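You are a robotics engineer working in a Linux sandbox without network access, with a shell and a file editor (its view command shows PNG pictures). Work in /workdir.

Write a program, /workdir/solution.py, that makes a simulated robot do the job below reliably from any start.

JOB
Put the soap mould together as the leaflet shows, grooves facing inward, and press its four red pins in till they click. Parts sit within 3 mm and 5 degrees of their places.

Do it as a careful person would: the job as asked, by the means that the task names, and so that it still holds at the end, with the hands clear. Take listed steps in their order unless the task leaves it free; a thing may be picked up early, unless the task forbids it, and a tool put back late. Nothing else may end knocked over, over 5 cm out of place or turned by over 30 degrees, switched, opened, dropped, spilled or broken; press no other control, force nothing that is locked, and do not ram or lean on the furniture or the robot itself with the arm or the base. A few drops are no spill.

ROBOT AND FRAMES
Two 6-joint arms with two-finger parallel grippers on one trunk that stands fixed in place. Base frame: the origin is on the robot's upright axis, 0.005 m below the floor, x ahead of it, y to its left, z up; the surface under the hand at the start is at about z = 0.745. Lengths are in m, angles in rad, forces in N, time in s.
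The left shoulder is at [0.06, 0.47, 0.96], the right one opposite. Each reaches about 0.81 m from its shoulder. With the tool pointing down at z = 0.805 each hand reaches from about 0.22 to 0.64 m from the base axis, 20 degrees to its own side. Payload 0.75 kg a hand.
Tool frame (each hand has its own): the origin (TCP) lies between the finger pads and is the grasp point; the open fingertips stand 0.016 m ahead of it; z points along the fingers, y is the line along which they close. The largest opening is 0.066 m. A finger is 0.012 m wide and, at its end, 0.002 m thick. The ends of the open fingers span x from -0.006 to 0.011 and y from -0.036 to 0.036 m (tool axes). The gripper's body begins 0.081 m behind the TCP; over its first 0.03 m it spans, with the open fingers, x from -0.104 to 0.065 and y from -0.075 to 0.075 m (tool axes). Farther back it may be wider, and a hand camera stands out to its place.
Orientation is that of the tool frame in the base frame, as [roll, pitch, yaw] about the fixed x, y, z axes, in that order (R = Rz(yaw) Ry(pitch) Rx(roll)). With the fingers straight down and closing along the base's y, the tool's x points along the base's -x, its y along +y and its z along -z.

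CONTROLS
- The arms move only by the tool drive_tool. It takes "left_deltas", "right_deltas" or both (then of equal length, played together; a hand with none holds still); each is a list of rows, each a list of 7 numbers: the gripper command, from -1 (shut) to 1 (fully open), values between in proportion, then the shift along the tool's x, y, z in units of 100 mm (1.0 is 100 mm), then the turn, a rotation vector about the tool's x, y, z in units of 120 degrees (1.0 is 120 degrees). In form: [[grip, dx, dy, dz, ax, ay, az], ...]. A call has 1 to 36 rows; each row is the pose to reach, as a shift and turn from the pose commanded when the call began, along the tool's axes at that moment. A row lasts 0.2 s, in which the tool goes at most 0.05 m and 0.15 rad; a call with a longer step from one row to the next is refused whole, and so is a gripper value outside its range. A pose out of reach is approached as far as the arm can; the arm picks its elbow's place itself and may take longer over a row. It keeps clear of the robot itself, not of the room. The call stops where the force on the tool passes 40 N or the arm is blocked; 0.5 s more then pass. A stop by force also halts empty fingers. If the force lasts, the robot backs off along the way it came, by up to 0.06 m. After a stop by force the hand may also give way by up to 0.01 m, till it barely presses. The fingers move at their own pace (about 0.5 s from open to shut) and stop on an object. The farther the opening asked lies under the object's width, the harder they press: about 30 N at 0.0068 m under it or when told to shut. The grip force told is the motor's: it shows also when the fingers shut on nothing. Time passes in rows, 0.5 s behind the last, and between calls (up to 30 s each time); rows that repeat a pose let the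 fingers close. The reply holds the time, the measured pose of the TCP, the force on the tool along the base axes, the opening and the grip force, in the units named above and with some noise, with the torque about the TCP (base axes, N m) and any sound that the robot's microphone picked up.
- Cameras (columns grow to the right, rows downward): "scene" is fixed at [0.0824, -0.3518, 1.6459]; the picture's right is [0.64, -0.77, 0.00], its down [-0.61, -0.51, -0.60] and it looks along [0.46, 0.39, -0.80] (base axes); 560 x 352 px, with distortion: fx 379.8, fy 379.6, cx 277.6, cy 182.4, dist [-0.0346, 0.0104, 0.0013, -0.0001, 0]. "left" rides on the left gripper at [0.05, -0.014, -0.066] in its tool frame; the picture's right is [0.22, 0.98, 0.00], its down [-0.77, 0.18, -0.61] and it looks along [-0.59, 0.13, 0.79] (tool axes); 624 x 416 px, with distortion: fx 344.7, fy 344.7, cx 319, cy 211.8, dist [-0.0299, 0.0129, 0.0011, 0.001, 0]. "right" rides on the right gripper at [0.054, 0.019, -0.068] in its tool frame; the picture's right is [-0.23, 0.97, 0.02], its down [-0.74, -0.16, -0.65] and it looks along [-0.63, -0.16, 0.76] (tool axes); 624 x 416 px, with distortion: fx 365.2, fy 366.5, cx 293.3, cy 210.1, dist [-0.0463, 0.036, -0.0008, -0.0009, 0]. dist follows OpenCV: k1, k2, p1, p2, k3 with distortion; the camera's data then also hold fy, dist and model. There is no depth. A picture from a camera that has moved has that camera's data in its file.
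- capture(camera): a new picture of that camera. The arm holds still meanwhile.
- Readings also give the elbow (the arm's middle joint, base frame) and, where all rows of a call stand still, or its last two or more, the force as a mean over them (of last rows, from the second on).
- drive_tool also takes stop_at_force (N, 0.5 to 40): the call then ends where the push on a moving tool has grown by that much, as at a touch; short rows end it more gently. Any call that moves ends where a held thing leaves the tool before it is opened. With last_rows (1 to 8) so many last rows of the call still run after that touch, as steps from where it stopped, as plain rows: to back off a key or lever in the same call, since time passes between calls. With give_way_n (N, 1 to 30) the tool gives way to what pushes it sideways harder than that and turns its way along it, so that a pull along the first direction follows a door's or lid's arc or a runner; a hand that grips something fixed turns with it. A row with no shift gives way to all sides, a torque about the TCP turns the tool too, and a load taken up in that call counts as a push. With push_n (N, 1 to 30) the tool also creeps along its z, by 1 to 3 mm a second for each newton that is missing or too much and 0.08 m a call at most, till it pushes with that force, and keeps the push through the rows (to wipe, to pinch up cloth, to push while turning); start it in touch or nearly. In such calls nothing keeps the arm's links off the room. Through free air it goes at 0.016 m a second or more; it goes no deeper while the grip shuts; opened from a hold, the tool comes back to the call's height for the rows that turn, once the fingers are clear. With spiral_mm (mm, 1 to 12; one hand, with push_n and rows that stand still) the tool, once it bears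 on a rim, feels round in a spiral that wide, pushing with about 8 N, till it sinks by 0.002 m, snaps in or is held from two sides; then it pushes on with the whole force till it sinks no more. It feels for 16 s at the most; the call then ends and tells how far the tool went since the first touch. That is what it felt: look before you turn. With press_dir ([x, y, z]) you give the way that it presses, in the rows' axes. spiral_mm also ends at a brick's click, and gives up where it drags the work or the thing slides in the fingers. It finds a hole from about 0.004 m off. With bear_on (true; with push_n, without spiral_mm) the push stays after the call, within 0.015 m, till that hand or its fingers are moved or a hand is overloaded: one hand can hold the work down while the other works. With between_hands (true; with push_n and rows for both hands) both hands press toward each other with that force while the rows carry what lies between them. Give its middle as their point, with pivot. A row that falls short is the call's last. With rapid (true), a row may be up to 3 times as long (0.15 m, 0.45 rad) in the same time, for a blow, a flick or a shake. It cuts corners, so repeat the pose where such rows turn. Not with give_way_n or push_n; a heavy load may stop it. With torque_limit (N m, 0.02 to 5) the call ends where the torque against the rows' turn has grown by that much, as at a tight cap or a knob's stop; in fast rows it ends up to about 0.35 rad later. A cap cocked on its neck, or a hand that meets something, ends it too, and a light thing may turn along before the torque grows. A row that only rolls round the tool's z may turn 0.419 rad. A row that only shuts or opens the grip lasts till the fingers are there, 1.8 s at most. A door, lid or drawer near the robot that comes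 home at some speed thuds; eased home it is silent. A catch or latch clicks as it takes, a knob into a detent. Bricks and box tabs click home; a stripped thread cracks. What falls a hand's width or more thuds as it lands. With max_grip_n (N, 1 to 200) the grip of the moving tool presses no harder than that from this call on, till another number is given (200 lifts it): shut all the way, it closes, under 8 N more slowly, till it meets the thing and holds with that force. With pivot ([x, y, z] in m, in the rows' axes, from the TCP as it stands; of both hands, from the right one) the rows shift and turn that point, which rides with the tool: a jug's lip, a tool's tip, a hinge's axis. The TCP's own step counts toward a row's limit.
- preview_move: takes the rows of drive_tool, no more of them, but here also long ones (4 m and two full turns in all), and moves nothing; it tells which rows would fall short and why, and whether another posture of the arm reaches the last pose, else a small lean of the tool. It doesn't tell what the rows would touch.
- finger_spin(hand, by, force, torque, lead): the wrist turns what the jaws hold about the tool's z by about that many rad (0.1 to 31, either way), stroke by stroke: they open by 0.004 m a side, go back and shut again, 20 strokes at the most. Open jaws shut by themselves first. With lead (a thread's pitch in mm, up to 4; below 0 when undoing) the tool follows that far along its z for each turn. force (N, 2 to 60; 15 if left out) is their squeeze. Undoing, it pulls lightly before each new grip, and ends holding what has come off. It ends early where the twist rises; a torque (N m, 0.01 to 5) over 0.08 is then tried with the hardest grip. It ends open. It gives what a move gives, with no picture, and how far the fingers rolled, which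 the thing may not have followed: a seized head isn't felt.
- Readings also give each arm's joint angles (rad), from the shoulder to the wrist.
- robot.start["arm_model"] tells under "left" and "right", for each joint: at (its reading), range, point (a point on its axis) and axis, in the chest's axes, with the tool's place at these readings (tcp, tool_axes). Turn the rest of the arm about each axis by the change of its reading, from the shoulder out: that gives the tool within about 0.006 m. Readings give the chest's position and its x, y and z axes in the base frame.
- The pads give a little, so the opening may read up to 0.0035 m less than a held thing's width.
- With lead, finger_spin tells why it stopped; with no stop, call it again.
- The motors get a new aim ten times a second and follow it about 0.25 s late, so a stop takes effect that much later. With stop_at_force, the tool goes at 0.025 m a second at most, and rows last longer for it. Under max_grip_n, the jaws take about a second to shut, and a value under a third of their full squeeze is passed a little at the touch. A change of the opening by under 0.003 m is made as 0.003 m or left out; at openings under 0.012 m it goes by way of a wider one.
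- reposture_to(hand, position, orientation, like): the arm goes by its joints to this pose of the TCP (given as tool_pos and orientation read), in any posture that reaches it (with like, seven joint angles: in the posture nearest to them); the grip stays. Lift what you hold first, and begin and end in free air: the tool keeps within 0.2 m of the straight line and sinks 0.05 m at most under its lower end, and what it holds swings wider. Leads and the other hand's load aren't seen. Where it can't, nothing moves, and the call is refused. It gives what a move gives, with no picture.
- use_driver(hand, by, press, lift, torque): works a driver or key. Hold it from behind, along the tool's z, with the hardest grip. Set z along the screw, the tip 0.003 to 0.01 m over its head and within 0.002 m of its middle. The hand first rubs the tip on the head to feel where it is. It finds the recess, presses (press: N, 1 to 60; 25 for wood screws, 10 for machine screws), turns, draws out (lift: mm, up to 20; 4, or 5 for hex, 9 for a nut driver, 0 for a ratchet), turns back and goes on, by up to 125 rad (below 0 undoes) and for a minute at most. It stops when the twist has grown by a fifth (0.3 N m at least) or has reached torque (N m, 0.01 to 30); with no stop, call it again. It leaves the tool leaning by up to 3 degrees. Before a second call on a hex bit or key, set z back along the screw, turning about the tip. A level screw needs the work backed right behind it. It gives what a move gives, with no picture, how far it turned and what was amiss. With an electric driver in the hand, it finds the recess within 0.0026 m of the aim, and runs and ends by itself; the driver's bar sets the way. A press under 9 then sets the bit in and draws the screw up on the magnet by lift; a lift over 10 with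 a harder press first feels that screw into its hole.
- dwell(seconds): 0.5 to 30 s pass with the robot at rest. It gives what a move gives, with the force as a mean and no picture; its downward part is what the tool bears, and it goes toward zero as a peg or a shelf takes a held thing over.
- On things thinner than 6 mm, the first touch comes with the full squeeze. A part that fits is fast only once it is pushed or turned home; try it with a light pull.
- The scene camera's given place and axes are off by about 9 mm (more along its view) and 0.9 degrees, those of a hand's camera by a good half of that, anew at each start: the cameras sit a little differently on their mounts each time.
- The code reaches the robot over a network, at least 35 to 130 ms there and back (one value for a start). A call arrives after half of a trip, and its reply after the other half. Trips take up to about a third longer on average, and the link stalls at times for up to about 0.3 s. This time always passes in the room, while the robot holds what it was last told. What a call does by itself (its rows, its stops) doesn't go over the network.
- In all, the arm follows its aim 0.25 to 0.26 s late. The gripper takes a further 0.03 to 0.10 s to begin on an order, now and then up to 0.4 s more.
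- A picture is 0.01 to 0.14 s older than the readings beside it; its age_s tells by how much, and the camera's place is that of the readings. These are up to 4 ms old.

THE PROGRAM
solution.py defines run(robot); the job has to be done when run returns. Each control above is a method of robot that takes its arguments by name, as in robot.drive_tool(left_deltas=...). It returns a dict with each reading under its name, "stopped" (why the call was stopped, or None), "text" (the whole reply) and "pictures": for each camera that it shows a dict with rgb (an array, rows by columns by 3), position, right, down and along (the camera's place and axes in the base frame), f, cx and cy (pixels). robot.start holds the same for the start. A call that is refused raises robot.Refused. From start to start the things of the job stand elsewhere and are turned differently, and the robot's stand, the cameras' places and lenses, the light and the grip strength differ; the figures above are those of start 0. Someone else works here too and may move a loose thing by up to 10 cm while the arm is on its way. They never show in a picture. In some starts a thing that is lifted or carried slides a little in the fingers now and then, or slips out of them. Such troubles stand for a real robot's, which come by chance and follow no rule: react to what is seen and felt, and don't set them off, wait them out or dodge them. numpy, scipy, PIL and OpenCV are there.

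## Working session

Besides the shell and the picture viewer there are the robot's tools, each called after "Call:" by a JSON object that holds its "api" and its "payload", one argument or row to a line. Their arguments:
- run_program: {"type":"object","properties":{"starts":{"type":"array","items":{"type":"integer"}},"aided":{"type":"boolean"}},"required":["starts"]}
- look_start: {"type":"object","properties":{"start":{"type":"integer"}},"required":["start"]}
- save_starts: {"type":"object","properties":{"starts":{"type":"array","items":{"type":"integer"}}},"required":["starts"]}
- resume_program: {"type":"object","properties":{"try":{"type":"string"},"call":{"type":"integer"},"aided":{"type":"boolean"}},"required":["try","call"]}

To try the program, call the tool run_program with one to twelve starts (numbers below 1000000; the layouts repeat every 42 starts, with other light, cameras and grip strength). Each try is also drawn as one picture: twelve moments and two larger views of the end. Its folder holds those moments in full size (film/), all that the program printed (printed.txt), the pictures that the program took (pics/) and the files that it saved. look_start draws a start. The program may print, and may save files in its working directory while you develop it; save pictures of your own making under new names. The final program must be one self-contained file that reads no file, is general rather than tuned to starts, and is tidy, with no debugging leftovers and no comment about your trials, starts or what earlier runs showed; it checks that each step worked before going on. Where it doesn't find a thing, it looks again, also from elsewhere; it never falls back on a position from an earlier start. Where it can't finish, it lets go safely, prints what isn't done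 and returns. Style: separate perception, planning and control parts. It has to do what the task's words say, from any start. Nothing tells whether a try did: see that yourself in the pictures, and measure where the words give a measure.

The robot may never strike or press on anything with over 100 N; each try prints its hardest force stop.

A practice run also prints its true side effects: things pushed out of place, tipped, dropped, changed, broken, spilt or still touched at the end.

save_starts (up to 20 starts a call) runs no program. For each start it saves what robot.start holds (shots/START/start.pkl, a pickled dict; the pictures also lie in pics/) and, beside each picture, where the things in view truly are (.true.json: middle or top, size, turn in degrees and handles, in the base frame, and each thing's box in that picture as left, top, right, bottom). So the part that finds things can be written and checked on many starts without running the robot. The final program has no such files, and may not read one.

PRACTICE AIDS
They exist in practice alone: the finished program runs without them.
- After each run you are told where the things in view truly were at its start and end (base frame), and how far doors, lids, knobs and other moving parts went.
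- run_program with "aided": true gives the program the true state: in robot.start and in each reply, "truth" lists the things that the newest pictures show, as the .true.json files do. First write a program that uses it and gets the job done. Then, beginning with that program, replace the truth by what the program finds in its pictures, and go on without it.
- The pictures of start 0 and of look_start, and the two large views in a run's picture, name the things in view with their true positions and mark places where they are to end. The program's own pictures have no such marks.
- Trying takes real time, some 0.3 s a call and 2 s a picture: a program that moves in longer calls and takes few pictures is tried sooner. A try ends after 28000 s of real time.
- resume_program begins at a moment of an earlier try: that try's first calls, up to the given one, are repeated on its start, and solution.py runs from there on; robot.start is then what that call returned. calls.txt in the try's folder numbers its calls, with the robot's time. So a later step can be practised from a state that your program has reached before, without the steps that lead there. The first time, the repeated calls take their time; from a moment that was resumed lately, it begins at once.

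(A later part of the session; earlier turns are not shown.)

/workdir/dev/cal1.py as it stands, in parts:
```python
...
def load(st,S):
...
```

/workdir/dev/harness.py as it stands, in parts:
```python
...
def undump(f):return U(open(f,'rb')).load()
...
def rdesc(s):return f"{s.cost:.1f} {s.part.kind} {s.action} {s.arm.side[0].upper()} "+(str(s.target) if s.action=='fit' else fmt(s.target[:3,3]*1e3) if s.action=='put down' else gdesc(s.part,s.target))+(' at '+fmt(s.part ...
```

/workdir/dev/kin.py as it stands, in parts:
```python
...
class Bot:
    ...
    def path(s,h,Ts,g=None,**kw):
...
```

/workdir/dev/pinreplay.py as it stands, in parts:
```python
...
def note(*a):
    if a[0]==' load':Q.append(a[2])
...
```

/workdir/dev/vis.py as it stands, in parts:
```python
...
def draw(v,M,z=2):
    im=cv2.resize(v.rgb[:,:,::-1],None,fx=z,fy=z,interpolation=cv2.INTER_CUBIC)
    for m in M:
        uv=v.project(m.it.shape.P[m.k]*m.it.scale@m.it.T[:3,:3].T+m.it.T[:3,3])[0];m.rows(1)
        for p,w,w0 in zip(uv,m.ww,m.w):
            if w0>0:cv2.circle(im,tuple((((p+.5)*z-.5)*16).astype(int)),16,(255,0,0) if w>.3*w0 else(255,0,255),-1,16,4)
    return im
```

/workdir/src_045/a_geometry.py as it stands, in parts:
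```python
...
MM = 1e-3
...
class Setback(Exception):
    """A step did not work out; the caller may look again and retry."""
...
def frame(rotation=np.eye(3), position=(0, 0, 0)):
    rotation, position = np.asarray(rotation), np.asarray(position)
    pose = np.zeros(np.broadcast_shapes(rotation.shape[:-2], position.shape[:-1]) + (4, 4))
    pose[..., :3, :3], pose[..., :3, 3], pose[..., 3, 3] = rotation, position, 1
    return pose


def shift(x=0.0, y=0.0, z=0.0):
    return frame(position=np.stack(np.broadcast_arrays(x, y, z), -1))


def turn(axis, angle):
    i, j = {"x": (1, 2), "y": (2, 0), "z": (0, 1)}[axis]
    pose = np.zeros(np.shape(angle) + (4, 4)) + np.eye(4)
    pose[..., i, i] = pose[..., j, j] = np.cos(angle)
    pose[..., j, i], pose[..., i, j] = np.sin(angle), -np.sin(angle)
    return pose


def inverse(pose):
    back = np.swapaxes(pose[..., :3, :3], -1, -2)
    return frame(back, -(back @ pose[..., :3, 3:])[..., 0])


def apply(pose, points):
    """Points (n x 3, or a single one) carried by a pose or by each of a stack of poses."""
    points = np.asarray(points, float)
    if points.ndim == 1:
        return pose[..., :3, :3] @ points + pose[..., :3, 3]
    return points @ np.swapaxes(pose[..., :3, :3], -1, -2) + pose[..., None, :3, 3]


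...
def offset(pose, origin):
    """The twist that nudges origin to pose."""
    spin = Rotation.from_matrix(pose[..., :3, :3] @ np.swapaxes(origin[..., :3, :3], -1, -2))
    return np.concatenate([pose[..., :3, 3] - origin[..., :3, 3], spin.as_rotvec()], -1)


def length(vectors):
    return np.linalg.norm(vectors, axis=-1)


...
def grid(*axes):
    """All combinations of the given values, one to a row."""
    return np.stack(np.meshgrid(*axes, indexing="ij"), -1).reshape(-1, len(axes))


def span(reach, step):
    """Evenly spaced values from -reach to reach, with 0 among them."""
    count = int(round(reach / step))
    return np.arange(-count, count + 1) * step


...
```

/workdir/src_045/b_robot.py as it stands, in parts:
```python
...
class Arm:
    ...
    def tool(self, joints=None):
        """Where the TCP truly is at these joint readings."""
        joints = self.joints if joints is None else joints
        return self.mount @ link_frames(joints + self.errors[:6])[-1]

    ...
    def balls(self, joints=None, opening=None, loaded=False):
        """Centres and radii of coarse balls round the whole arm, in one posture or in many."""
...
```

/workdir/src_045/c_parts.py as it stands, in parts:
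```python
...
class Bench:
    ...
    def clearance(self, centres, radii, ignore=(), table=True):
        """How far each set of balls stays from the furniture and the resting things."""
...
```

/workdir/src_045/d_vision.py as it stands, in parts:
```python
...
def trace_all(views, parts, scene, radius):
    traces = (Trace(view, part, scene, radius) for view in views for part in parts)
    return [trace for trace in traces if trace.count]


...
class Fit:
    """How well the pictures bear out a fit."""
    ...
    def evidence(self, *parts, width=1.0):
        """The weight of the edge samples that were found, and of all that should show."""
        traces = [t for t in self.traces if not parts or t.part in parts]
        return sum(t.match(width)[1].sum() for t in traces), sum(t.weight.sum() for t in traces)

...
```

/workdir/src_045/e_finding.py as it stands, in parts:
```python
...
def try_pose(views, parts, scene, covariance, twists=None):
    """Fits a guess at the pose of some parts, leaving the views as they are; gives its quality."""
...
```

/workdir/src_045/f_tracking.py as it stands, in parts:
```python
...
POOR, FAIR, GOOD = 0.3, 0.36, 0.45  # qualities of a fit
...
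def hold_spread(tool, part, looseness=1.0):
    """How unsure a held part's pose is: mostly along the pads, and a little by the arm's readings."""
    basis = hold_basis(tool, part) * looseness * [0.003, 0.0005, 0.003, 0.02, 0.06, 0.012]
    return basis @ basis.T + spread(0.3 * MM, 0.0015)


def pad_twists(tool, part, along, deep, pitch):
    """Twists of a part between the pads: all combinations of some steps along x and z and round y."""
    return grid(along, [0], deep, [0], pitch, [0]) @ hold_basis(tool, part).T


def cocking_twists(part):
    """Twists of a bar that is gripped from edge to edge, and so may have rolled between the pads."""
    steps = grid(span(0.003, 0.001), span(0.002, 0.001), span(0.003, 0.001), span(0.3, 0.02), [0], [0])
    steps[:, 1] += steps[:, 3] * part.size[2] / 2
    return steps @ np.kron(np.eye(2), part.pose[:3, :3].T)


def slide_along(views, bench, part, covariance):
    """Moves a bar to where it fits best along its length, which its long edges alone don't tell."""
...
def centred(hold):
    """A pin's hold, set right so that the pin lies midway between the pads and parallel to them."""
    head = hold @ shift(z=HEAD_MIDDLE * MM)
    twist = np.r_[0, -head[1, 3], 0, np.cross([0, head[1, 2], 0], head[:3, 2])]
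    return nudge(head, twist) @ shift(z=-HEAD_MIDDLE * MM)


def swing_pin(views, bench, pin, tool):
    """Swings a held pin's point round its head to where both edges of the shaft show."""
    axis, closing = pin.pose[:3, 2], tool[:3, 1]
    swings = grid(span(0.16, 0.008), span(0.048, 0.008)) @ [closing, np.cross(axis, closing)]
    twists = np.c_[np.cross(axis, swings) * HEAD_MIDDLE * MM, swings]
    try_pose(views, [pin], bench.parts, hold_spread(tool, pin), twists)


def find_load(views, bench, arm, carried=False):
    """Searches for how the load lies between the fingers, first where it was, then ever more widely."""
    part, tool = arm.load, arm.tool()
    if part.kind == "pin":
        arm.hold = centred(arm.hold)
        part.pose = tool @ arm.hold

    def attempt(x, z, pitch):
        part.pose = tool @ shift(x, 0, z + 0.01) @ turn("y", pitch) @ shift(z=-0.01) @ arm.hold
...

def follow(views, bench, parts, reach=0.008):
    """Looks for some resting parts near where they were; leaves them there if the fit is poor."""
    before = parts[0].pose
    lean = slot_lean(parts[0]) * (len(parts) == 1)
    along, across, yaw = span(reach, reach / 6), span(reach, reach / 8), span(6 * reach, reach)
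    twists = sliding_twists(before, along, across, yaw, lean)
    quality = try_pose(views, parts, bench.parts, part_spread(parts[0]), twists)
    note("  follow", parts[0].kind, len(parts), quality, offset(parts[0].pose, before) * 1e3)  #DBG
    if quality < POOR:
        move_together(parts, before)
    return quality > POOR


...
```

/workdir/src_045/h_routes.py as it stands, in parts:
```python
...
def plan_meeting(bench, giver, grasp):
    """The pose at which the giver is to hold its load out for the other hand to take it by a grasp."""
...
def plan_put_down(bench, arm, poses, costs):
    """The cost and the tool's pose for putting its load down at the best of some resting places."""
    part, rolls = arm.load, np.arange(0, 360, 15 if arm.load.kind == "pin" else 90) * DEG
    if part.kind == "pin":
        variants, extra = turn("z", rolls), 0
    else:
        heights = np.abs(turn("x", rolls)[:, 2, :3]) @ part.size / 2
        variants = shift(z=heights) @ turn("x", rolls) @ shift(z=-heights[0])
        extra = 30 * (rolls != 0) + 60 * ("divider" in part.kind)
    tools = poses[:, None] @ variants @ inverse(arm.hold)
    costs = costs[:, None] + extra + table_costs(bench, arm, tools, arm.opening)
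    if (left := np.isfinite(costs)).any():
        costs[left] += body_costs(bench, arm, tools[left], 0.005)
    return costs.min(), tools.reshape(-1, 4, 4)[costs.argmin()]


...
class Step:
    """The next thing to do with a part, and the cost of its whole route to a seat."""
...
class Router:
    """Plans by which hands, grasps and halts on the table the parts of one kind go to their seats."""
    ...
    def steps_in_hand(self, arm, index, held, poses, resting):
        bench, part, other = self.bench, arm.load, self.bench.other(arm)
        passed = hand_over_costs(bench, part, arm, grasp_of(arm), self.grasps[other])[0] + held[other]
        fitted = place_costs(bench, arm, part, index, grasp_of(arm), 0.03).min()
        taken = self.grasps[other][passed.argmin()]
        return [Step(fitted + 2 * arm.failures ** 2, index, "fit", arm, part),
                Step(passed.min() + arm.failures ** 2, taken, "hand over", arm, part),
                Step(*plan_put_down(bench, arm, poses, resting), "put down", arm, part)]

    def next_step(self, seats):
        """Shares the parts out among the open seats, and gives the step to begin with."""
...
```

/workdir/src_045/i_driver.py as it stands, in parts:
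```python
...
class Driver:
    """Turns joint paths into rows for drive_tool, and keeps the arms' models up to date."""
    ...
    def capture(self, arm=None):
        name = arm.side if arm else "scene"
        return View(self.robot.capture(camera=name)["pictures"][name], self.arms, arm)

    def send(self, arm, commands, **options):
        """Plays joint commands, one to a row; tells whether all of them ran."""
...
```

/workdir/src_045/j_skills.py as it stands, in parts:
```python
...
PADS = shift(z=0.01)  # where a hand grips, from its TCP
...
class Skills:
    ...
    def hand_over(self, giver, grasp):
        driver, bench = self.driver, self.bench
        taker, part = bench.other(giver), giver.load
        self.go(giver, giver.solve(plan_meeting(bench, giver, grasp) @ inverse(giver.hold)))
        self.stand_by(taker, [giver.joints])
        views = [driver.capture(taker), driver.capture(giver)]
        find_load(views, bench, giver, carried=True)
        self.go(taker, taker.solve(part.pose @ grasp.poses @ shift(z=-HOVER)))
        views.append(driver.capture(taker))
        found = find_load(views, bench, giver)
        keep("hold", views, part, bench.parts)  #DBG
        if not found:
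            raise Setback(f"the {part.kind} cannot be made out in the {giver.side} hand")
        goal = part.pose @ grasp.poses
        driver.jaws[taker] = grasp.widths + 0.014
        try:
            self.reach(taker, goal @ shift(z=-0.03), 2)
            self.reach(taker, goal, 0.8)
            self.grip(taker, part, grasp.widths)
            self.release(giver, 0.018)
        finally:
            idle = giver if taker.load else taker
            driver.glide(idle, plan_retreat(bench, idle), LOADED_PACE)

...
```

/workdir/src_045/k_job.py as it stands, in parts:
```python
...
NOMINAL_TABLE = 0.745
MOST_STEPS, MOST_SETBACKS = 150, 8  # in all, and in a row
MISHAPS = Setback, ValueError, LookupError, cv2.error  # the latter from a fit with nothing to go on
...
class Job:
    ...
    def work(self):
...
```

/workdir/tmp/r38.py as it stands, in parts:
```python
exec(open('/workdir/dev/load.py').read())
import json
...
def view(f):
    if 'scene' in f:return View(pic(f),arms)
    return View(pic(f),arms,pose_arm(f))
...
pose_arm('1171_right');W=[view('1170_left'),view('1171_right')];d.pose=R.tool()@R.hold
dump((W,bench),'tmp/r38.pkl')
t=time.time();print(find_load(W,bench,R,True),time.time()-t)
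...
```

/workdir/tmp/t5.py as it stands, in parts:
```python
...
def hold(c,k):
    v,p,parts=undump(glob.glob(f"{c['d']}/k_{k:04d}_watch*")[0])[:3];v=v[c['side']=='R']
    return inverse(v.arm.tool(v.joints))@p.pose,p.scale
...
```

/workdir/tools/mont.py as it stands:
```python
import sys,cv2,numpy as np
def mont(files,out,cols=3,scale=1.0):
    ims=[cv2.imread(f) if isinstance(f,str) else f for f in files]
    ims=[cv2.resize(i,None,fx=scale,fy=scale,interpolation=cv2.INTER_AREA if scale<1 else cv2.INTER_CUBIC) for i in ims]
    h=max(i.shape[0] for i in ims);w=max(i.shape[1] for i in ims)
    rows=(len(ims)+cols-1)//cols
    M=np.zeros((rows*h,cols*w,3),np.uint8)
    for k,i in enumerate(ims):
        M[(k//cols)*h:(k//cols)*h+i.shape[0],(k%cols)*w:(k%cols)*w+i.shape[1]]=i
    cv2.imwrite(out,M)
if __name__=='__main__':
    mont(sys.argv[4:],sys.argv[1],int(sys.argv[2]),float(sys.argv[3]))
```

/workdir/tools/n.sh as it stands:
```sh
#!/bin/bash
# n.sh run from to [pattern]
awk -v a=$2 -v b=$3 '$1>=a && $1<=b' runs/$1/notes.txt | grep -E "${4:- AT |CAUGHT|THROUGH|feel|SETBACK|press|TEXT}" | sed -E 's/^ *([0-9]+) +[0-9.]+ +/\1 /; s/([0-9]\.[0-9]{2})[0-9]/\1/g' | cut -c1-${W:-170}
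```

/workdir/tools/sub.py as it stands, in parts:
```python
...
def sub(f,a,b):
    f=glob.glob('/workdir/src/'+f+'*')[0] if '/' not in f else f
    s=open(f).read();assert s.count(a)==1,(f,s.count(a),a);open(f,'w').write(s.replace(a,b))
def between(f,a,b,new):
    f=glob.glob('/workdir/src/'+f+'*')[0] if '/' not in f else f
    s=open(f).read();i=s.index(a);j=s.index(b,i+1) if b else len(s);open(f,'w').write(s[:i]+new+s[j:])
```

View /workdir/tmp/a.png

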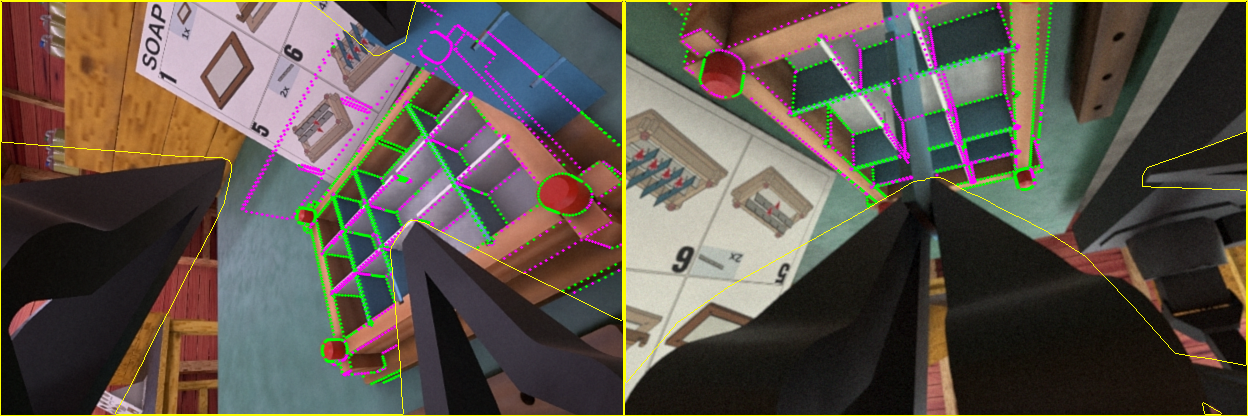

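```bash
cd /workdir && cat > tmp/t.py <<'E'
exec(open('/workdir/dev/load.py').read())
views,bench=undump('tmp/r38.pkl');arm=bench.arms[1];part,tool=arm.load,arm.tool()
def attempt(x, z, pitch):
    part.pose = tool @ shift(x, 0, z + 0.01) @ turn("y", pitch) @ shift(z=-0.01) @ arm.hold
    twists = pad_twists(tool, part, span(0.007, 0.001), span(0.007, 0.001), span(0.09, 0.01))
    return try_pose(views, [part], bench.parts, hold_spread(tool, part), twists), part.pose
t=time.time();R=[(*attempt(*s),s) for s in grid(span(.024,.012),span(.012,.012),span(3.04,.16))];print(time.time()-t)
R.sort(key=lambda r:-r[0])
for q,p,s in R[:40:2]:
    part.pose=p;print(round(q,3),s*[1e3,1e3,1],part.middle/MM,apply(inverse(p)@tool,[0,0,.01])/MM,p[:3,0])
part.pose=R[0][1]
cv2.imwrite('tmp/a.png',np.hstack([draw(v,[part],bench.parts,mask=True) for v in views]))
E
export OPENBLAS_NUM_THREADS=1; python tmp/t.py
```

```text
12.658826351165771
0.512 [12.   12.    1.44] [379.26  -5.7  833.99] [69.34  0.1  29.65] [-0.    0.03  1.  ]
0.509 [24.   0.   1.6] [379.23  -5.9  834.6 ] [68.73  0.07 29.86] [0.   0.03 1.  ]
0.505 [24.    0.    1.44] [379.21  -5.96 834.72] [68.6   0.11 29.98] [0.   0.03 1.  ]
0.438 [12.   12.    1.76] [379.09  -5.17 834.63] [68.78  0.01 28.5 ] [0.   0.04 1.  ]
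0.309 [0.   0.   1.76] [379.3   -3.46 834.06] [69.56 -0.13 24.21] [0.   0.08 1.  ]
0.291 [ 12.   -12.     1.44] [379.31  -3.92 835.23] [66.42 -0.11 35.65] [ 0.01 -0.08  1.  ]
0.286 [0.  0.  1.6] [379.43  -2.49 834.22] [69.33 -0.19 23.12] [0.   0.08 1.  ]
0.249 [24.    0.    1.28] [379.2   -2.64 835.12] [66.26 -0.04 35.82] [ 0.01 -0.1   0.99]
0.238 [24.  12.  -1.6] [379.2   -1.87 936.65] [33.39  0.22  6.23] [-0.   -0.04 -1.  ]
0.229 [  0.   -12.     1.44] [379.32  -5.04 857.62] [45.7   0.03 29.78] [0.   0.03 1.  ]
0.219 [ 0.  12.   1.6] [379.7    1.74 833.39] [69.78 -0.38 19.75] [0.   0.07 1.  ]
0.203 [24.   12.    3.04] [379.93 -61.24 880.85] [69.11  0.06 -6.17] [-0.01  1.   -0.03]
0.193 [0.   0.   1.44] [379.56   2.89 834.75] [68.06 -0.34 24.14] [ 0.   -0.01  1.  ]
0.188 [24.   12.   -3.04] [379.94 -60.95 881.77] [68.55  0.03 -6.11] [-0.01  1.   -0.04]
0.177 [  0.   -12.     2.56] [379.57 -50.33 884.13] [59.31 -0.07 35.03] [-0.    0.83  0.56]
0.17 [12.    0.    1.12] [378.58  24.71 837.12] [66.9  -0.05 28.36] [ 0.01 -0.39  0.92]
0.17 [ 0.   12.    3.04] [379.62 -45.61 888.56] [54.88  0.03  6.73] [-0.    1.    0.06]
0.163 [-12.   -12.    -0.16] [379.95  59.74 930.82] [55.86 -0.28  0.91] [-0.01 -0.98 -0.2 ]
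0.16 [ 24.   -12.     1.28] [379.23  -1.15 837.02] [62.17 -0.15 41.58] [ 0.01 -0.22  0.98]
0.16 [  0.   -12.    -0.16] [378.14  60.89 918.22] [54.19  0.23 11.21] [ 0.02 -0.99 -0.16]
```

View /workdir/tmp/a.png

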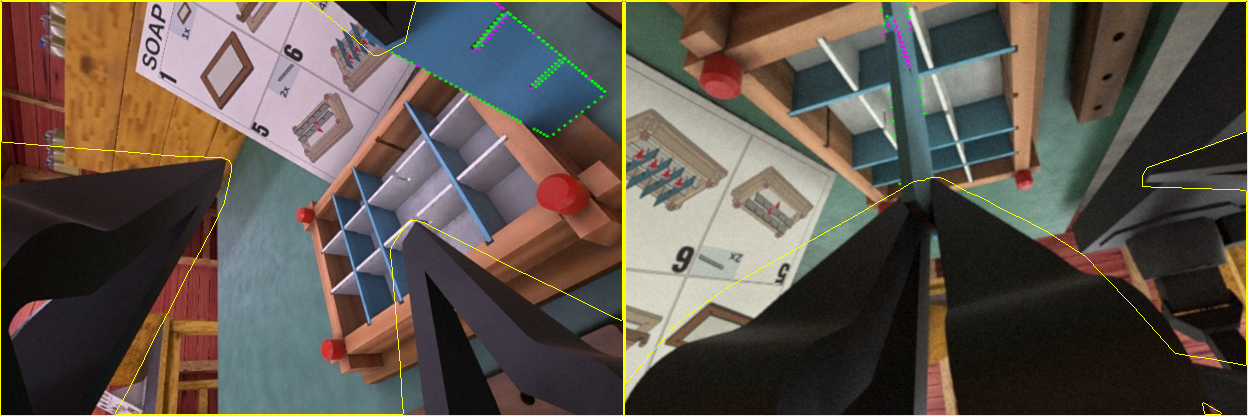

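```bash
cd /workdir && ls runs/04[34]_*/k_*_watch.pkl 2>/dev/null | wc -l; ls runs/04[234]_*/k_*_hold.pkl | wc -l; cat > tmp/t.py <<'E'
exec(open('/workdir/dev/load.py').read())
half=int(sys.argv[1]);F=[]
for d in sorted(glob.glob('runs/044_*')):
    W=sorted(glob.glob(d+'/k_*_watch.pkl'))
    for o in sorted(glob.glob(d+'/ck_*_over.pkl')):
        f=d+'/k_'+os.path.basename(o).split('_')[1]+'_watch.pkl'
        if os.path.exists(f):F.append((f,o))
np.random.default_rng(0).shuffle(F)
t0=time.time()
for f,o in F[half::2]:
    if time.time()-t0>520:break
    views,part,parts=undump(f);job=undump(o)
    side=[a.side for a in job.bench.arms if a.load][0];arm=[v.arm for v in views if v.arm.side==side][0];tool=arm.tool()
    def attempt(x, z, pitch):
        part.pose = tool @ shift(x, 0, z + 0.01) @ turn("y", pitch) @ shift(z=-0.01) @ arm.hold
        twists = pad_twists(tool, part, span(0.007, 0.001), span(0.007, 0.001), span(0.09, 0.01))
        return try_pose(views, [part], parts, hold_spread(tool, part), twists), part.pose
    q0=attempt(0,0,0)[0]
    S=grid(span(.024,.012),span(.012,.012),span(1.92,.16));S=S[abs(S[:,2])>.5]
    if part.kind=='pin':S=S[(S[:,:2]==0).all(1)]
    R=[(*attempt(*s),s) for s in S];R.sort(key=lambda r:-r[0])
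    q,part.pose,s=R[0]
    print(f[9:-10],part.kind,f'true {q0:.2f} false {q:.2f}',s*[1e3,1e3,1],[int(Fit(trace_all([v],[part],parts,3),None).evidence()[1]) for v in views],side,flush=True)
E
export OPENBLAS_NUM_THREADS=1; (python tmp/t.py 0 > tmp/o0.txt & python tmp/t.py 1 > tmp/o1.txt; wait); cat tmp/o0.txt tmp/o1.txt | sort -k2,3 | awk '{k=$2=="pin"?"pin":$2" "$3; f=$2=="pin"?$6:$7; t=$2=="pin"?$4:$5; a[k]=a[k]" "t"/"f} END{for(k in a)print k":"a[k]}'
```

```text
2264
138
long wall: 0.45/0.18 0.46/0.12 0.56/0.19 0.61/0.13 0.57/0.23 0.41/0.14 0.59/0.22 0.68/0.17 0.39/0.22 0.54/0.21 0.58/0.17 0.60/0.23 0.59/0.12 0.52/0.17 0.60/0.22 0.61/0.18 0.60/0.15 0.57/0.17 0.59/0.17 0.61/0.22 0.72/0.19 0.47/0.20 0.42/0.34 0.52/0.23 0.59/0.11
short wall: 0.55/0.23 0.64/0.17 0.69/0.15 0.70/0.14 0.54/0.18 0.64/0.23 0.68/0.20 0.58/0.19 0.70/0.23 0.65/0.20 0.68/0.11 0.67/0.21 0.71/0.15 0.61/0.19 0.74/0.10 0.59/0.20 0.61/0.11 0.51/0.15 0.65/0.14 0.67/0.28 0.60/0.19 0.54/0.16 0.61/0.18 0.61/0.18
short divider: 0.58/0.49 0.59/0.47 0.54/0.36 0.52/0.22 0.55/0.19 0.51/0.24 0.47/0.30 0.52/0.37 0.56/0.19 0.59/0.26 0.59/0.26 0.56/0.41 0.58/0.25 0.54/0.29 0.63/0.34 0.63/0.37 0.43/0.26 0.50/0.32 0.61/0.30 0.55/0.33 0.55/0.22 0.64/0.44 0.59/0.37 0.62/0.33 0.50/0.31 0.64/0.40 0.53/0.34 0.67/0.44 0.62/0.38 0.67/0.44 0.63/0.42 0.62/0.43 0.57/0.36 0.48/0.35 0.60/0.41 0.56/0.43 0.38/0.28 0.56/0.42 0.68/0.37 0.45/0.28 0.58/0.43 0.47/0.19 0.65/0.36 0.58/0.30 0.48/0.24 0.52/0.25 0.58/0.34 0.61/0.45
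pin: 0.55/0.38 0.50/0.29 0.45/0.26 0.52/0.29 0.51/0.37 0.57/0.40 0.61/0.45 0.54/0.36 0.51/0.31 0.52/0.44 0.53/0.28 0.53/0.37 0.53/0.40 0.54/0.49 0.49/0.48 0.54/0.37 0.56/0.46 0.50/0.39 0.48/0.34 0.47/0.34 0.66/0.44 0.52/0.32 0.48/0.34 0.56/0.44 0.56/0.33 0.50/0.38 0.58/0.38 0.49/0.35 0.53/0.37 0.52/0.33 0.56/0.46 0.53/0.33 0.51/0.42 0.54/0.39 0.59/0.37 0.58/0.41 0.53/0.37 0.58/0.34 0.58/0.44 0.53/0.41 0.50/0.38 0.49/0.36 0.60/0.46 0.52/0.38 0.49/0.41 0.52/0.40 0.55/0.46 0.56/0.41
long divider: 0.54/0.22 0.55/0.18 0.62/0.19 0.59/0.18 0.39/0.23 0.61/0.18 0.50/0.22 0.60/0.24 0.51/0.22 0.60/0.15 0.40/0.23 0.48/0.24 0.39/0.21 0.49/0.17 0.37/0.19 0.50/0.27 0.51/0.24 0.56/0.25 0.41/0.18 0.54/0.13 0.51/0.21 0.39/0.23 0.45/0.24 0.48/0.22
```

```bash
cd /workdir && cat tmp/o0.txt tmp/o1.txt | grep -v ' pin ' | awk '$7>0.31' | cut -c1-130 | head -40
```

```text
start264/k_1042 short divider true 0.62 false 0.33 [12.   0.  -1.6] [2, 88] left
start268/k_1208 short divider true 0.68 false 0.37 [ 24.  -12.   -1.6] [15, 38] left
start269/k_0160 long wall true 0.42 false 0.34 [12.   12.    0.64] [23, 97] left
start265/k_0937 short divider true 0.53 false 0.34 [-24.    0.    1.6] [18, 0] right
start267/k_1029 short divider true 0.56 false 0.43 [ 0.   12.    1.44] [27, 34] right
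start264/k_0882 short divider true 0.64 false 0.44 [-12.   -12.     1.76] [16, 0] right
start267/k_0971 short divider true 0.60 false 0.41 [0.   0.   1.12] [8, 18] right
start265/k_0878 short divider true 0.64 false 0.40 [ 12.   -12.    -1.44] [14, 19] left
start28/k_1014 short divider true 0.61 false 0.45 [ 24.   -12.    -1.76] [14, 19] left
start235/k_1300 short divider true 0.56 false 0.41 [-12.    12.    -1.76] [37, 0] right
start269/k_1014 short divider true 0.65 false 0.36 [-12.  -12.    1.6] [70, 24] right
start266/k_0901 short divider true 0.67 false 0.44 [-24.  -12.    1.6] [0, 20] left
start150/k_0881 short divider true 0.58 false 0.49 [-24.  -12.    1.6] [0, 33] left
start254/k_0960 short divider true 0.55 false 0.33 [-12.  -12.    1.6] [0, 23] left
start254/k_0798 short divider true 0.50 false 0.32 [ 24.   -12.    -1.76] [34, 10] right
start28/k_0941 short divider true 0.58 false 0.34 [-24.    0.    1.6] [19, 1] right
start266/k_1102 short divider true 0.62 false 0.43 [ 24.   -12.    -1.44] [13, 13] left
start268/k_1080 short divider true 0.56 false 0.42 [ 24.   -12.    -1.76] [16, 8] right
start150/k_0955 short divider true 0.59 false 0.47 [-12.   -12.     1.76] [0, 31] left
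start269/k_0777 short divider true 0.58 false 0.43 [ 24.   -12.    -1.76] [20, 14] right
start216/k_1006 short divider true 0.52 false 0.37 [12.  12.   1.6] [33, 15] right
start265/k_1009 short divider true 0.67 false 0.44 [ 24.  -12.   -1.6] [12, 19] left
start264/k_0943 short divider true 0.59 false 0.37 [24.  12.   1.6] [16, 12] right
start267/k_0914 short divider true 0.48 false 0.35 [24.   0.   1.6] [99, 1] right
start25/k_1069 short divider true 0.63 false 0.34 [-12.   12.   -1.6] [74, 1] right
start266/k_0985 short divider true 0.63 false 0.42 [-12.   -12.     1.76] [0, 21] left
start266/k_0793 short divider true 0.62 false 0.38 [-24.  -12.    1.6] [0, 40] left
start267/k_0833 short divider true 0.57 false 0.36 [ 0.   0.  -1.6] [60, 14] right
start150/k_1026 short divider true 0.54 false 0.36 [ 12.  -12.   -1.6] [13, 4] left
start25/k_1132 short divider true 0.63 false 0.37 [-12.    0.   -1.6] [59, 0] right
```

```bash
cd /workdir && diff -r src src_045 && cat tools/sub.py && cat > tmp/e.py <<'E'
exec(open('tools/sub.py').read())
between('f_','def find_load(','def follow(','''def try_slip(views, bench, arm, x, z, pitch):
    """Fits a load as if it had slid and swung so far between the pads; gives the quality and the pose."""
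    part, tool = arm.load, arm.tool()
    part.pose = tool @ shift(x, 0, z + 0.01) @ turn("y", pitch) @ shift(z=-0.01) @ arm.hold
    twists = pad_twists(tool, part, span(0.007, 0.001), span(0.007, 0.001), span(0.09, 0.01))
    return try_pose(views, [part], bench.parts, hold_spread(tool, part), twists), part.pose


def find_dangling(views, bench, arm):
    """The best quality and pose for a bar that has swung far down, as the other hand's camera sees it."""
    views = [view for view in views if view.arm is not arm]
    pitches = -np.copysign(np.arange(0.48, 2, 0.16), arm.hold[0, 3])
    slips = grid(span(0.024, 0.012), span(0.012, 0.012), pitches)
    return max((try_slip(views, bench, arm, *slip) for slip in slips), key=lambda find: find[0])


def find_load(views, bench, arm, carried=False):
    """Searches for how the load lies between the fingers, first where it was, then ever more widely."""
    part, tool = arm.load, arm.tool()
    if part.kind == "pin":
        arm.hold = centred(arm.hold)
        part.pose = tool @ arm.hold
    cocked = cocking_twists(part) if arm.opening > 0.03 else None
    quality, pose = try_pose(views, [part], bench.parts, hold_spread(tool, part), cocked), part.pose
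    first = quality  #DBG
    slips = grid(span(0.024 * carried, 0.012), span(0.012 * carried, 0.012), span(0.48, 0.16))
    for slip in slips[np.argsort(length(slips * [1, 1, 0.06]))]:
        if quality > GOOD and slip[:2 if part.kind == "pin" else 3].any():  # a pin's head fits at any slant
            continue
        found = try_slip(views, bench, arm, *slip)
        if found[0] > (max(quality, POOR) + 0.06 if slip.any() else quality + 0.04):
            quality, pose = found
    if carried and quality < FAIR and part.kind != "pin":
        found = find_dangling(views, bench, arm)
        note(" dangling", quality, found[0])  #DBG
        if found[0] > max(quality, POOR) + 0.06:
            quality, pose = found
    note(" load", first, quality, offset(inverse(tool) @ pose @ inverse(arm.hold), np.eye(4)) * 1e3, arm.opening / MM)  #DBG
    if quality > POOR:
        part.pose = pose
        if part.kind == "pin":
            swing_pin(views, bench, part, tool)
        elif carried:
            slide_along(views, bench, part, hold_spread(tool, part))
        arm.hold = inverse(tool) @ part.pose
    part.pose = tool @ arm.hold
    return quality > POOR


''')
E
python tmp/e.py; grep -n "def find_load\|def follow\|def try_slip" src/f_*
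python - <<'E'
import glob,re,numpy as np
# how far have loads swung in earlier runs?
for d in sorted(glob.glob('/workdir/runs/0[34]*_*/notes.txt')):
    route=''
    for l in open(d):
        if 'ROUTE' in l and ' fit ' not in l:route=l.split('ROUTE')[1].strip()
        m=re.search(r' load ([\d.]+) ([\d.]+) \[(.*)\]',l)
        if m and int(d.split('/')[3][:3])>=38:
            v=np.array(m[3].split(),float)
            if abs(v[4])>250 or abs(v[0])>18:print(d.split('/')[3],l.split()[0],route[:44],m[1],m[2],v[[0,2,4]])
E
```

```text
import glob
def sub(f,a,b):
    f=glob.glob('/workdir/src/'+f+'*')[0] if '/' not in f else f
    s=open(f).read();assert s.count(a)==1,(f,s.count(a),a);open(f,'w').write(s.replace(a,b))
def between(f,a,b,new):
    f=glob.glob('/workdir/src/'+f+'*')[0] if '/' not in f else f
    s=open(f).read();i=s.index(a);j=s.index(b,i+1) if b else len(s);open(f,'w').write(s[:i]+new+s[j:])
59:def try_slip(views, bench, arm, x, z, pitch):
75:def find_load(views, bench, arm, carried=False):
108:def follow(views, bench, parts, reach=0.008):
038_start150 173 15.5 long wall pick L x112 z29 t35u at [616. 0.099 0.451 [   1.3    1.7 -281.4]
038_start155 496 0.3 pin pick R h59 a48d at [592.3 -450.7] 0.248 0.631 [  -1.5    6.4 -257.3]
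038_start156 795 1.9 pin pick L h55 a25d at [551.5 47.0] 0.224 0.496 [   2.4    3.6 -526.6]
042_start213 738 4.9 long divider hand over R x42 z16 t27d 0.039 0.391 [  -0.8   13.6 -347.9]
042_start216 358 1.2 pin pick R h57 a60d at [200.8 -242.0] 0.301 0.451 [ 4.200e+00  3.000e-01 -3.288e+02]
044_start216 407 1.2 pin pick R h57 a60d at [200.1 -243.1] 0.286 0.483 [   2.1    1.3 -315. ]
044_start25 1009 1.0 short divider pick R x-42 z15 t-15u at [ 0.327 0.459 [   1.9   11.5 -315.3]
```

```bash
cd /workdir && cat > tmp/t.py <<'E'
exec(open('/workdir/dev/load.py').read())
import types
half=int(sys.argv[1]);F=[]
for d in sorted(glob.glob('runs/044_*')):
    for o in sorted(glob.glob(d+'/ck_*_over.pkl')):
        f=d+'/k_'+os.path.basename(o).split('_')[1]+'_watch.pkl'
        if os.path.exists(f):F.append((f,o))
np.random.default_rng(0).shuffle(F)
t0=time.time()
S=grid(span(.024,.012),span(.012,.012),span(1.92,.16));S=S[abs(S[:,2])>.4]
def test(name,views,bench,arm):
    part=arm.load;W=[v for v in views if v.arm is not arm]
    q0=try_slip(W,bench,arm,0,0,0)[0]
    R=[(*try_slip(W,bench,arm,*s),s) for s in S];R.sort(key=lambda r:-r[0])
    q,part.pose,s=R[0];qd=max(r[0] for r in R if r[2][2]*arm.hold[0,3]<0)
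    print(name,part.kind,f'true {q0:.2f} false {q:.2f} down {qd:.2f}',s*[1e3,1e3,1],[int(Fit(trace_all([v],[part],bench.parts,3),None).evidence()[1]) for v in W],flush=True)
if half==0:
    views,bench=undump('tmp/r38.pkl');test('r38',views,bench,bench.arms[1])
for f,o in F[half::2]:
    if time.time()-t0>520:break
    views,part,parts=undump(f)
    if part.kind=='pin':continue
    arm=[v.arm for v in views if v.arm.load][0]
    test(f[9:-10],views,types.SimpleNamespace(parts=parts),arm)
E
export OPENBLAS_NUM_THREADS=1; (python tmp/t.py 0 > tmp/o0.txt & python tmp/t.py 1 > tmp/o1.txt; wait); head -1 tmp/o0.txt; cat tmp/o0.txt tmp/o1.txt | wc -l;  cat tmp/o0.txt tmp/o1.txt | sort -k7 -r | head -14
```

```text
r38 short divider true 0.13 false 0.57 down 0.57 [24.   0.   1.6] [89]
122
r38 short divider true 0.13 false 0.57 down 0.57 [24.   0.   1.6] [89]
start150/k_0881 short divider true 0.62 false 0.49 down 0.19 [-24.  -12.    1.6] [33]
start150/k_0955 short divider true 0.64 false 0.47 down 0.19 [-24.   -12.     1.76] [30]
start269/k_0160 long wall true 0.34 false 0.46 down 0.46 [-24.    12.     0.48] [94]
start264/k_0882 short divider true 0.65 false 0.44 down 0.30 [-12.   -12.     1.76] [16]
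start266/k_0901 short divider true 0.71 false 0.44 down 0.23 [-24.  -12.    1.6] [20]
start269/k_1014 short divider true 0.68 false 0.43 down 0.43 [-12.  -12.    1.6] [70]
start268/k_1080 short divider true 0.57 false 0.43 down 0.30 [ 24.   -12.    -1.44] [16]
start266/k_0985 short divider true 0.67 false 0.42 down 0.33 [-12.   -12.     1.76] [21]
start267/k_1029 short divider true 0.57 false 0.42 down 0.31 [ 0.   12.    1.44] [29]
start235/k_1300 short divider true 0.55 false 0.41 down 0.41 [-12.    12.    -1.76] [37]
start265/k_1009 short divider true 0.69 false 0.41 down 0.29 [ 24.  -12.   -1.6] [20]
start269/k_0777 short divider true 0.59 false 0.41 down 0.20 [ 12.  -12.   -1.6] [20]
start28/k_1014 short divider true 0.61 false 0.40 down 0.21 [ 12.  -12.   -1.6] [19]
```

```bash
cd /workdir && cat > tmp/t2.py <<'E'
exec(open('/workdir/dev/load.py').read())
import types
ims=[]
for f,s in (('start269/k_0160',(-.024,.012,.48)),('start269/k_1014',(-.012,-.012,1.6)),('start235/k_1300',(-.012,.012,-1.76))):
    views,part,parts=undump(f'runs/044_{f}_watch.pkl');arm=[v.arm for v in views if v.arm.load][0];W=[v for v in views if v.arm is not arm]
    a=draw(W[0],[part],parts);try_slip(W,types.SimpleNamespace(parts=parts),arm,*s);ims.append(np.vstack([a,draw(W[0],[part],parts)]))
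cv2.imwrite('tmp/a.png',np.hstack(ims))
E
python tmp/t2.py; W=170 tools/n.sh 044_start269 140 175 'ROUTE|load| AT|slide'
```

```text
141 load 0.55 0.55 [0.1 -0.0 -0.4 5.9 2.3 2.4] 14.40
141 AT 0.00 [-0.1 -0.2 0.2 -0.1 -0.7 1.5] push -0.71 
146 ROUTE 0.3 long wall pick L x-28 z20 t-0d at [443.2 417.8]
148 slide [28.7 26.1 24.2 67.5 28.3 27.5 34.8] 0.03
150 slide [29.7 25.8 25.5 64.7 28.4 31.6 34.1] 0.05
155 ROUTE 0.0 long wall fit L 1
160 load 0.41 0.41 [0.3 -0.3 0.2 -3.3 4.5 1.0] 14.40
160 slide [18.4 16.0 21.8 42.0 22.0 20.2 16.7] 0.35
160 AT 3.85 [-4.5 2.7 71.1 -4.5 4.2 68.4] push 0.15 
164 load 0.64 0.64 [0.1 0.0 -0.2 -2.9 -1.3 1.6] 14.40
164 AT 3.85 [-0.0 1.3 23.4 -0.0 2.1 23.7] push 0.11 
172 load 0.62 0.62 [0.0 -0.1 -0.4 -16.7 -0.7 0.5] 14.40
172 AT 3.85 [-1.5 -0.8 5.3 -1.5 -0.4 3.5] push 0.57 
```

View /workdir/tmp/a.png

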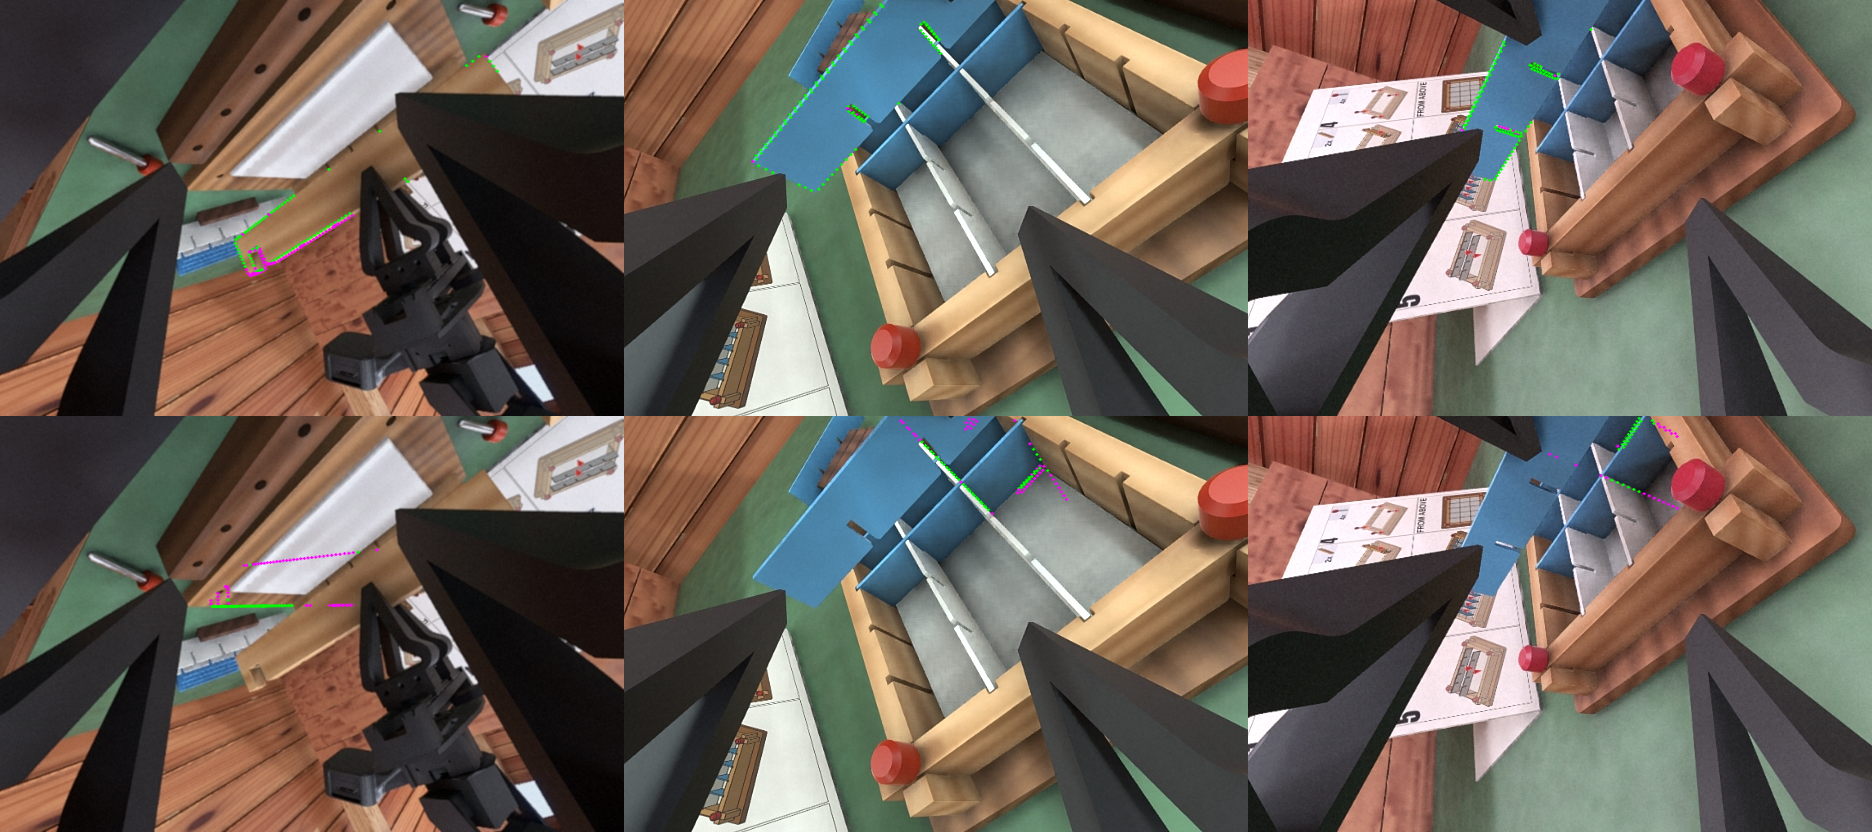

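```bash
cd /workdir && cat > tmp/e.py <<'E'
exec(open('tools/sub.py').read())
sub('f_','''    if carried and quality < FAIR and part.kind != "pin":
        found = find_dangling(views, bench, arm)
        note(" dangling", quality, found[0])  #DBG
        if found[0] > max(quality, POOR) + 0.06:
            quality, pose = found
''','''    if carried and quality < POOR and part.kind != "pin":
        if (found := find_dangling(views, bench, arm))[0] > FAIR:
            quality, pose = found
        note(" dangling", found[0])  #DBG
''')
sub('j_','''        views = [driver.capture(taker), driver.capture(giver)]
        find_load(views, bench, giver, carried=True)
''','''        views, planned = [driver.capture(taker), driver.capture(giver)], giver.hold
        find_load(views, bench, giver, carried=True)
        slip = offset(inverse(giver.hold) @ PADS, inverse(planned) @ PADS)
        if length(slip[:3]) > 0.016 or length(slip[3:]) > 0.35:
            raise Setback(f"the {part.kind} has slid too far in the fingers")
''')
sub('h_','''        taken = self.grasps[other][passed.argmin()]
        return [Step(fitted + 2 * arm.failures ** 2, index, "fit", arm, part),
                Step(passed.min() + arm.failures ** 2, taken, "hand over", arm, part),
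''','''        taken, distrust = self.grasps[other][passed.argmin()], 3 ** arm.failures - 1
        return [Step(fitted + distrust, index, "fit", arm, part),
                Step(passed.min() + distrust / 2, taken, "hand over", arm, part),
''')
sub('k_','MOST_STEPS, MOST_SETBACKS = 150, 8','MOST_STEPS, MOST_SETBACKS = 150, 10')
E
python tmp/e.py; cat > tmp/t2.py <<'E'
exec(open('/workdir/dev/load.py').read())
views,bench=undump('tmp/r38.pkl');arm=bench.arms[1]
bench.outline=np.float32([[.18,-.6],[.8,-.6],[.8,.6],[.18,.6]])
t=time.time();print(find_load(views,bench,arm,True),time.time()-t,arm.load.middle/MM)
print('clear',bench.clearance(*arm.balls(loaded=True)))
r=Router(bench,'short divider')
for arm.failures in range(1,9):
    s=r.next_step([2]);print(arm.failures,harness.rdesc(s))
    if arm.failures==1:print(plan_meeting(bench,arm,s.target))
E
python tmp/t2.py | grep -v costs; grep -c BLIND runs/04[234]_*/notes.txt | grep -v ':0'; ls runs/044_start268/ck_*step*
```

```text
   0    0.0  dangling 0.574
   0    0.0  load 0.052 0.574 [3.8 0.2 11.5 -3.2 1580.5 7.6] 1.800
   0    0.0   slide [22.9 14.1 21.1 52.2 16.3 17.1 29.8] 0.364
True 5.472186326980591 [378.93  -5.84 834.82]
clear -0.00015443674147747012
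1 5.4 short divider hand over R x0 z15 t-0d
[[-0.    1.    0.    0.38]
 [-0.71 -0.    0.71  0.06]
 [ 0.71  0.    0.71  0.89]
 [ 0.    0.    0.    1.  ]]
2 8.4 short divider hand over R x0 z15 t-0d
3 17.4 short divider hand over R x0 z15 t-0d
4 44.4 short divider hand over R x0 z15 t-0d
5 125.4 short divider hand over R x0 z15 t-0d
6 368.4 short divider hand over R x0 z15 t-0d
runs/042_start226/notes.txt:1
runs/043_start239/notes.txt:2
runs/044_start268/ck_0056_step0.pkl
runs/044_start268/ck_0082_step0.pkl
runs/044_start268/ck_0090_step0.pkl
runs/044_start268/ck_0118_step1.pkl
runs/044_start268/ck_0126_step1.pkl
runs/044_start268/ck_0131_step1.pkl
runs/044_start268/ck_0136_step1.pkl
runs/044_start268/ck_0141_step1.pkl
runs/044_start268/ck_0146_step1.pkl
runs/044_start268/ck_0156_step1.pkl
runs/044_start268/ck_0164_step1.pkl
runs/044_start268/ck_0199_step2.pkl
runs/044_start268/ck_0207_step2.pkl
runs/044_start268/ck_0243_step2.pkl
runs/044_start268/ck_0256_step3.pkl
runs/044_start268/ck_0264_step3.pkl
runs/044_start268/ck_0277_step3.pkl
runs/044_start268/ck_0313_step3.pkl
runs/044_start268/ck_0326_step3.pkl
runs/044_start268/ck_0338_step3.pkl
runs/044_start268/ck_0351_step3.pkl
runs/044_start268/ck_0363_step3.pkl
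runs/044_start268/ck_0405_step3.pkl
runs/044_start268/ck_0417_step3.pkl
runs/044_start268/ck_0431_step4.pkl
runs/044_start268/ck_0442_step4.pkl
runs/044_start268/ck_0470_step4.pkl
runs/044_start268/ck_0493_step5.pkl
runs/044_start268/ck_0503_step5.pkl
runs/044_start268/ck_0538_step5.pkl
runs/044_start268/ck_0562_step6.pkl
runs/044_start268/ck_0576_step6.pkl
runs/044_start268/ck_0604_step6.pkl
runs/044_start268/ck_0629_step7.pkl
runs/044_start268/ck_0641_step7.pkl
runs/044_start268/ck_0652_step7.pkl
runs/044_start268/ck_0661_step7.pkl
runs/044_start268/ck_0690_step7.pkl
runs/044_start268/ck_0716_step8.pkl
runs/044_start268/ck_0727_step8.pkl
runs/044_start268/ck_0739_step8.pkl
runs/044_start268/ck_0820_step9.pkl
runs/044_start268/ck_0831_step9.pkl
runs/044_start268/ck_0905_step10.pkl
runs/044_start268/ck_0913_step10.pkl
runs/044_start268/ck_1067_step11.pkl
runs/044_start268/ck_1075_step11.pkl
runs/044_start268/ck_1148_step12.pkl
runs/044_start268/ck_1184_step12.pkl
runs/044_start268/ck_1192_step12.pkl
runs/044_start268/ck_1204_step12.pkl
runs/044_start268/ck_1322_step13.pkl
runs/044_start268/ck_1333_step13.pkl
runs/044_start268/ck_1345_step13.pkl
runs/044_start268/ck_1437_step14.pkl
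runs/044_start268/ck_1445_step14.pklTraceback (most recent call last):
  File "/workdir/tmp/t2.py", line 8, in <module>
    s=r.next_step([2]);print(arm.failures,harness.rdesc(s))
  File "/workdir/src/h_routes.py", line 461, in next_step
    raise Setback(f"there is no way to put in a {kind}")
Setback: there is no way to put in a short divider
```

```bash
cd /workdir && cat > tmp/e.py <<'E'
exec(open('tools/sub.py').read())
sub('h_','3 ** arm.failures - 1','3 ** min(arm.failures, 5) - 1')
sub('h_','''    else:
        heights = np.abs(turn("x", rolls)[:, 2, :3]) @ part.size / 2
        variants = shift(z=heights) @ turn("x", rolls) @ shift(z=-heights[0])
        extra = 30 * (rolls != 0) + 60 * ("divider" in part.kind)
''','''    else:  # on any long side or, as a last resort, just as it hangs from the hand
        attitudes = np.r_[turn("x", rolls), [turn("y", np.pi) @ frame(arm.hold[:3, :3])]]
        heights = np.abs(attitudes[:, 2, :3]) @ part.size / 2
        variants = shift(z=heights) @ attitudes @ shift(z=-heights[0])
        extra = np.array([0, 30, 30, 30, 55]) + 60 * ("divider" in part.kind)
''')
E
python tmp/e.py; python tmp/t2.py | grep -v costs | tail -5
cat > dev/act_swing.py <<'E'
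# dev only: takes bars off-centre and slackens the grip for a moment so that they swing, to exercise the recovery
def act(job):
    bench,skills,driver=job.bench,job.skills,job.driver
    rng=np.random.default_rng(int(abs(bench.arms[0].picture['f'])*1e3))
    plan={'long wall':int(rng.integers(4)),'short wall':int(rng.integers(4)),'long divider':int(rng.integers(2)),'short divider':int(rng.integers(3))}
    note('TEXT inject plan',plan)
    due=lambda kind:plan.get(kind)==sum(p.kind==kind for p in bench.mould)
    costs=pick_costs
    def new_costs(bench,arm,part,grasps):
        c=costs(bench,arm,part,grasps)
        if due(part.kind):c=c+6*(abs(apply(grasps.poses,[[0,0,.01]])[:,0,0])<.048)
        return c
    globals()['pick_costs']=new_costs
    state={'armed':False}
    pick,transit=Skills.pick,Driver.transit
    def new_pick(self,arm,part,grasp):
        pick(self,arm,part,grasp)
        if due(part.kind):del plan[part.kind];state['armed']=True
    def new_transit(self,arm,way):
        transit(self,arm,way)
        if state['armed'] and arm.load:
            state['armed']=False
            note('TEXT INJECT',arm.load.kind,arm.load.middle/MM)
            self.send(arm,[self.command[arm]]*8,max_grip_n=3 if 'wall' in arm.load.kind else 1)
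            note('TEXT grip',self.reading[arm.side+'_gripper_force'],arm.opening/MM)
            self.send(arm,[self.command[arm]]*5,max_grip_n=200)
            note('TEXT grip',self.reading[arm.side+'_gripper_force'],arm.opening/MM)
    Skills.pick,Driver.transit=new_pick,new_transit
    job.work()
E
rm -f runs/04[23]_*/k_*_watch.pkl; python tools/build.py 'resume=runs/044_start268/ck_0727*' action=dev/act_swing.py stop=13
```

```text
4 44.4 short divider hand over R x0 z15 t-0d
5 122.9 short divider put down R [309.5 -229.6 863.2]
6 122.9 short divider put down R [309.5 -229.6 863.2]
7 122.9 short divider put down R [309.5 -229.6 863.2]
8 122.9 short divider put down R [309.5 -229.6 863.2]
{'resume': '/workdir/runs/044_start268/ck_0727_step8.pkl', 'action': '/workdir/dev/act_swing.py', 'stop': '13'}
3299 lines
```

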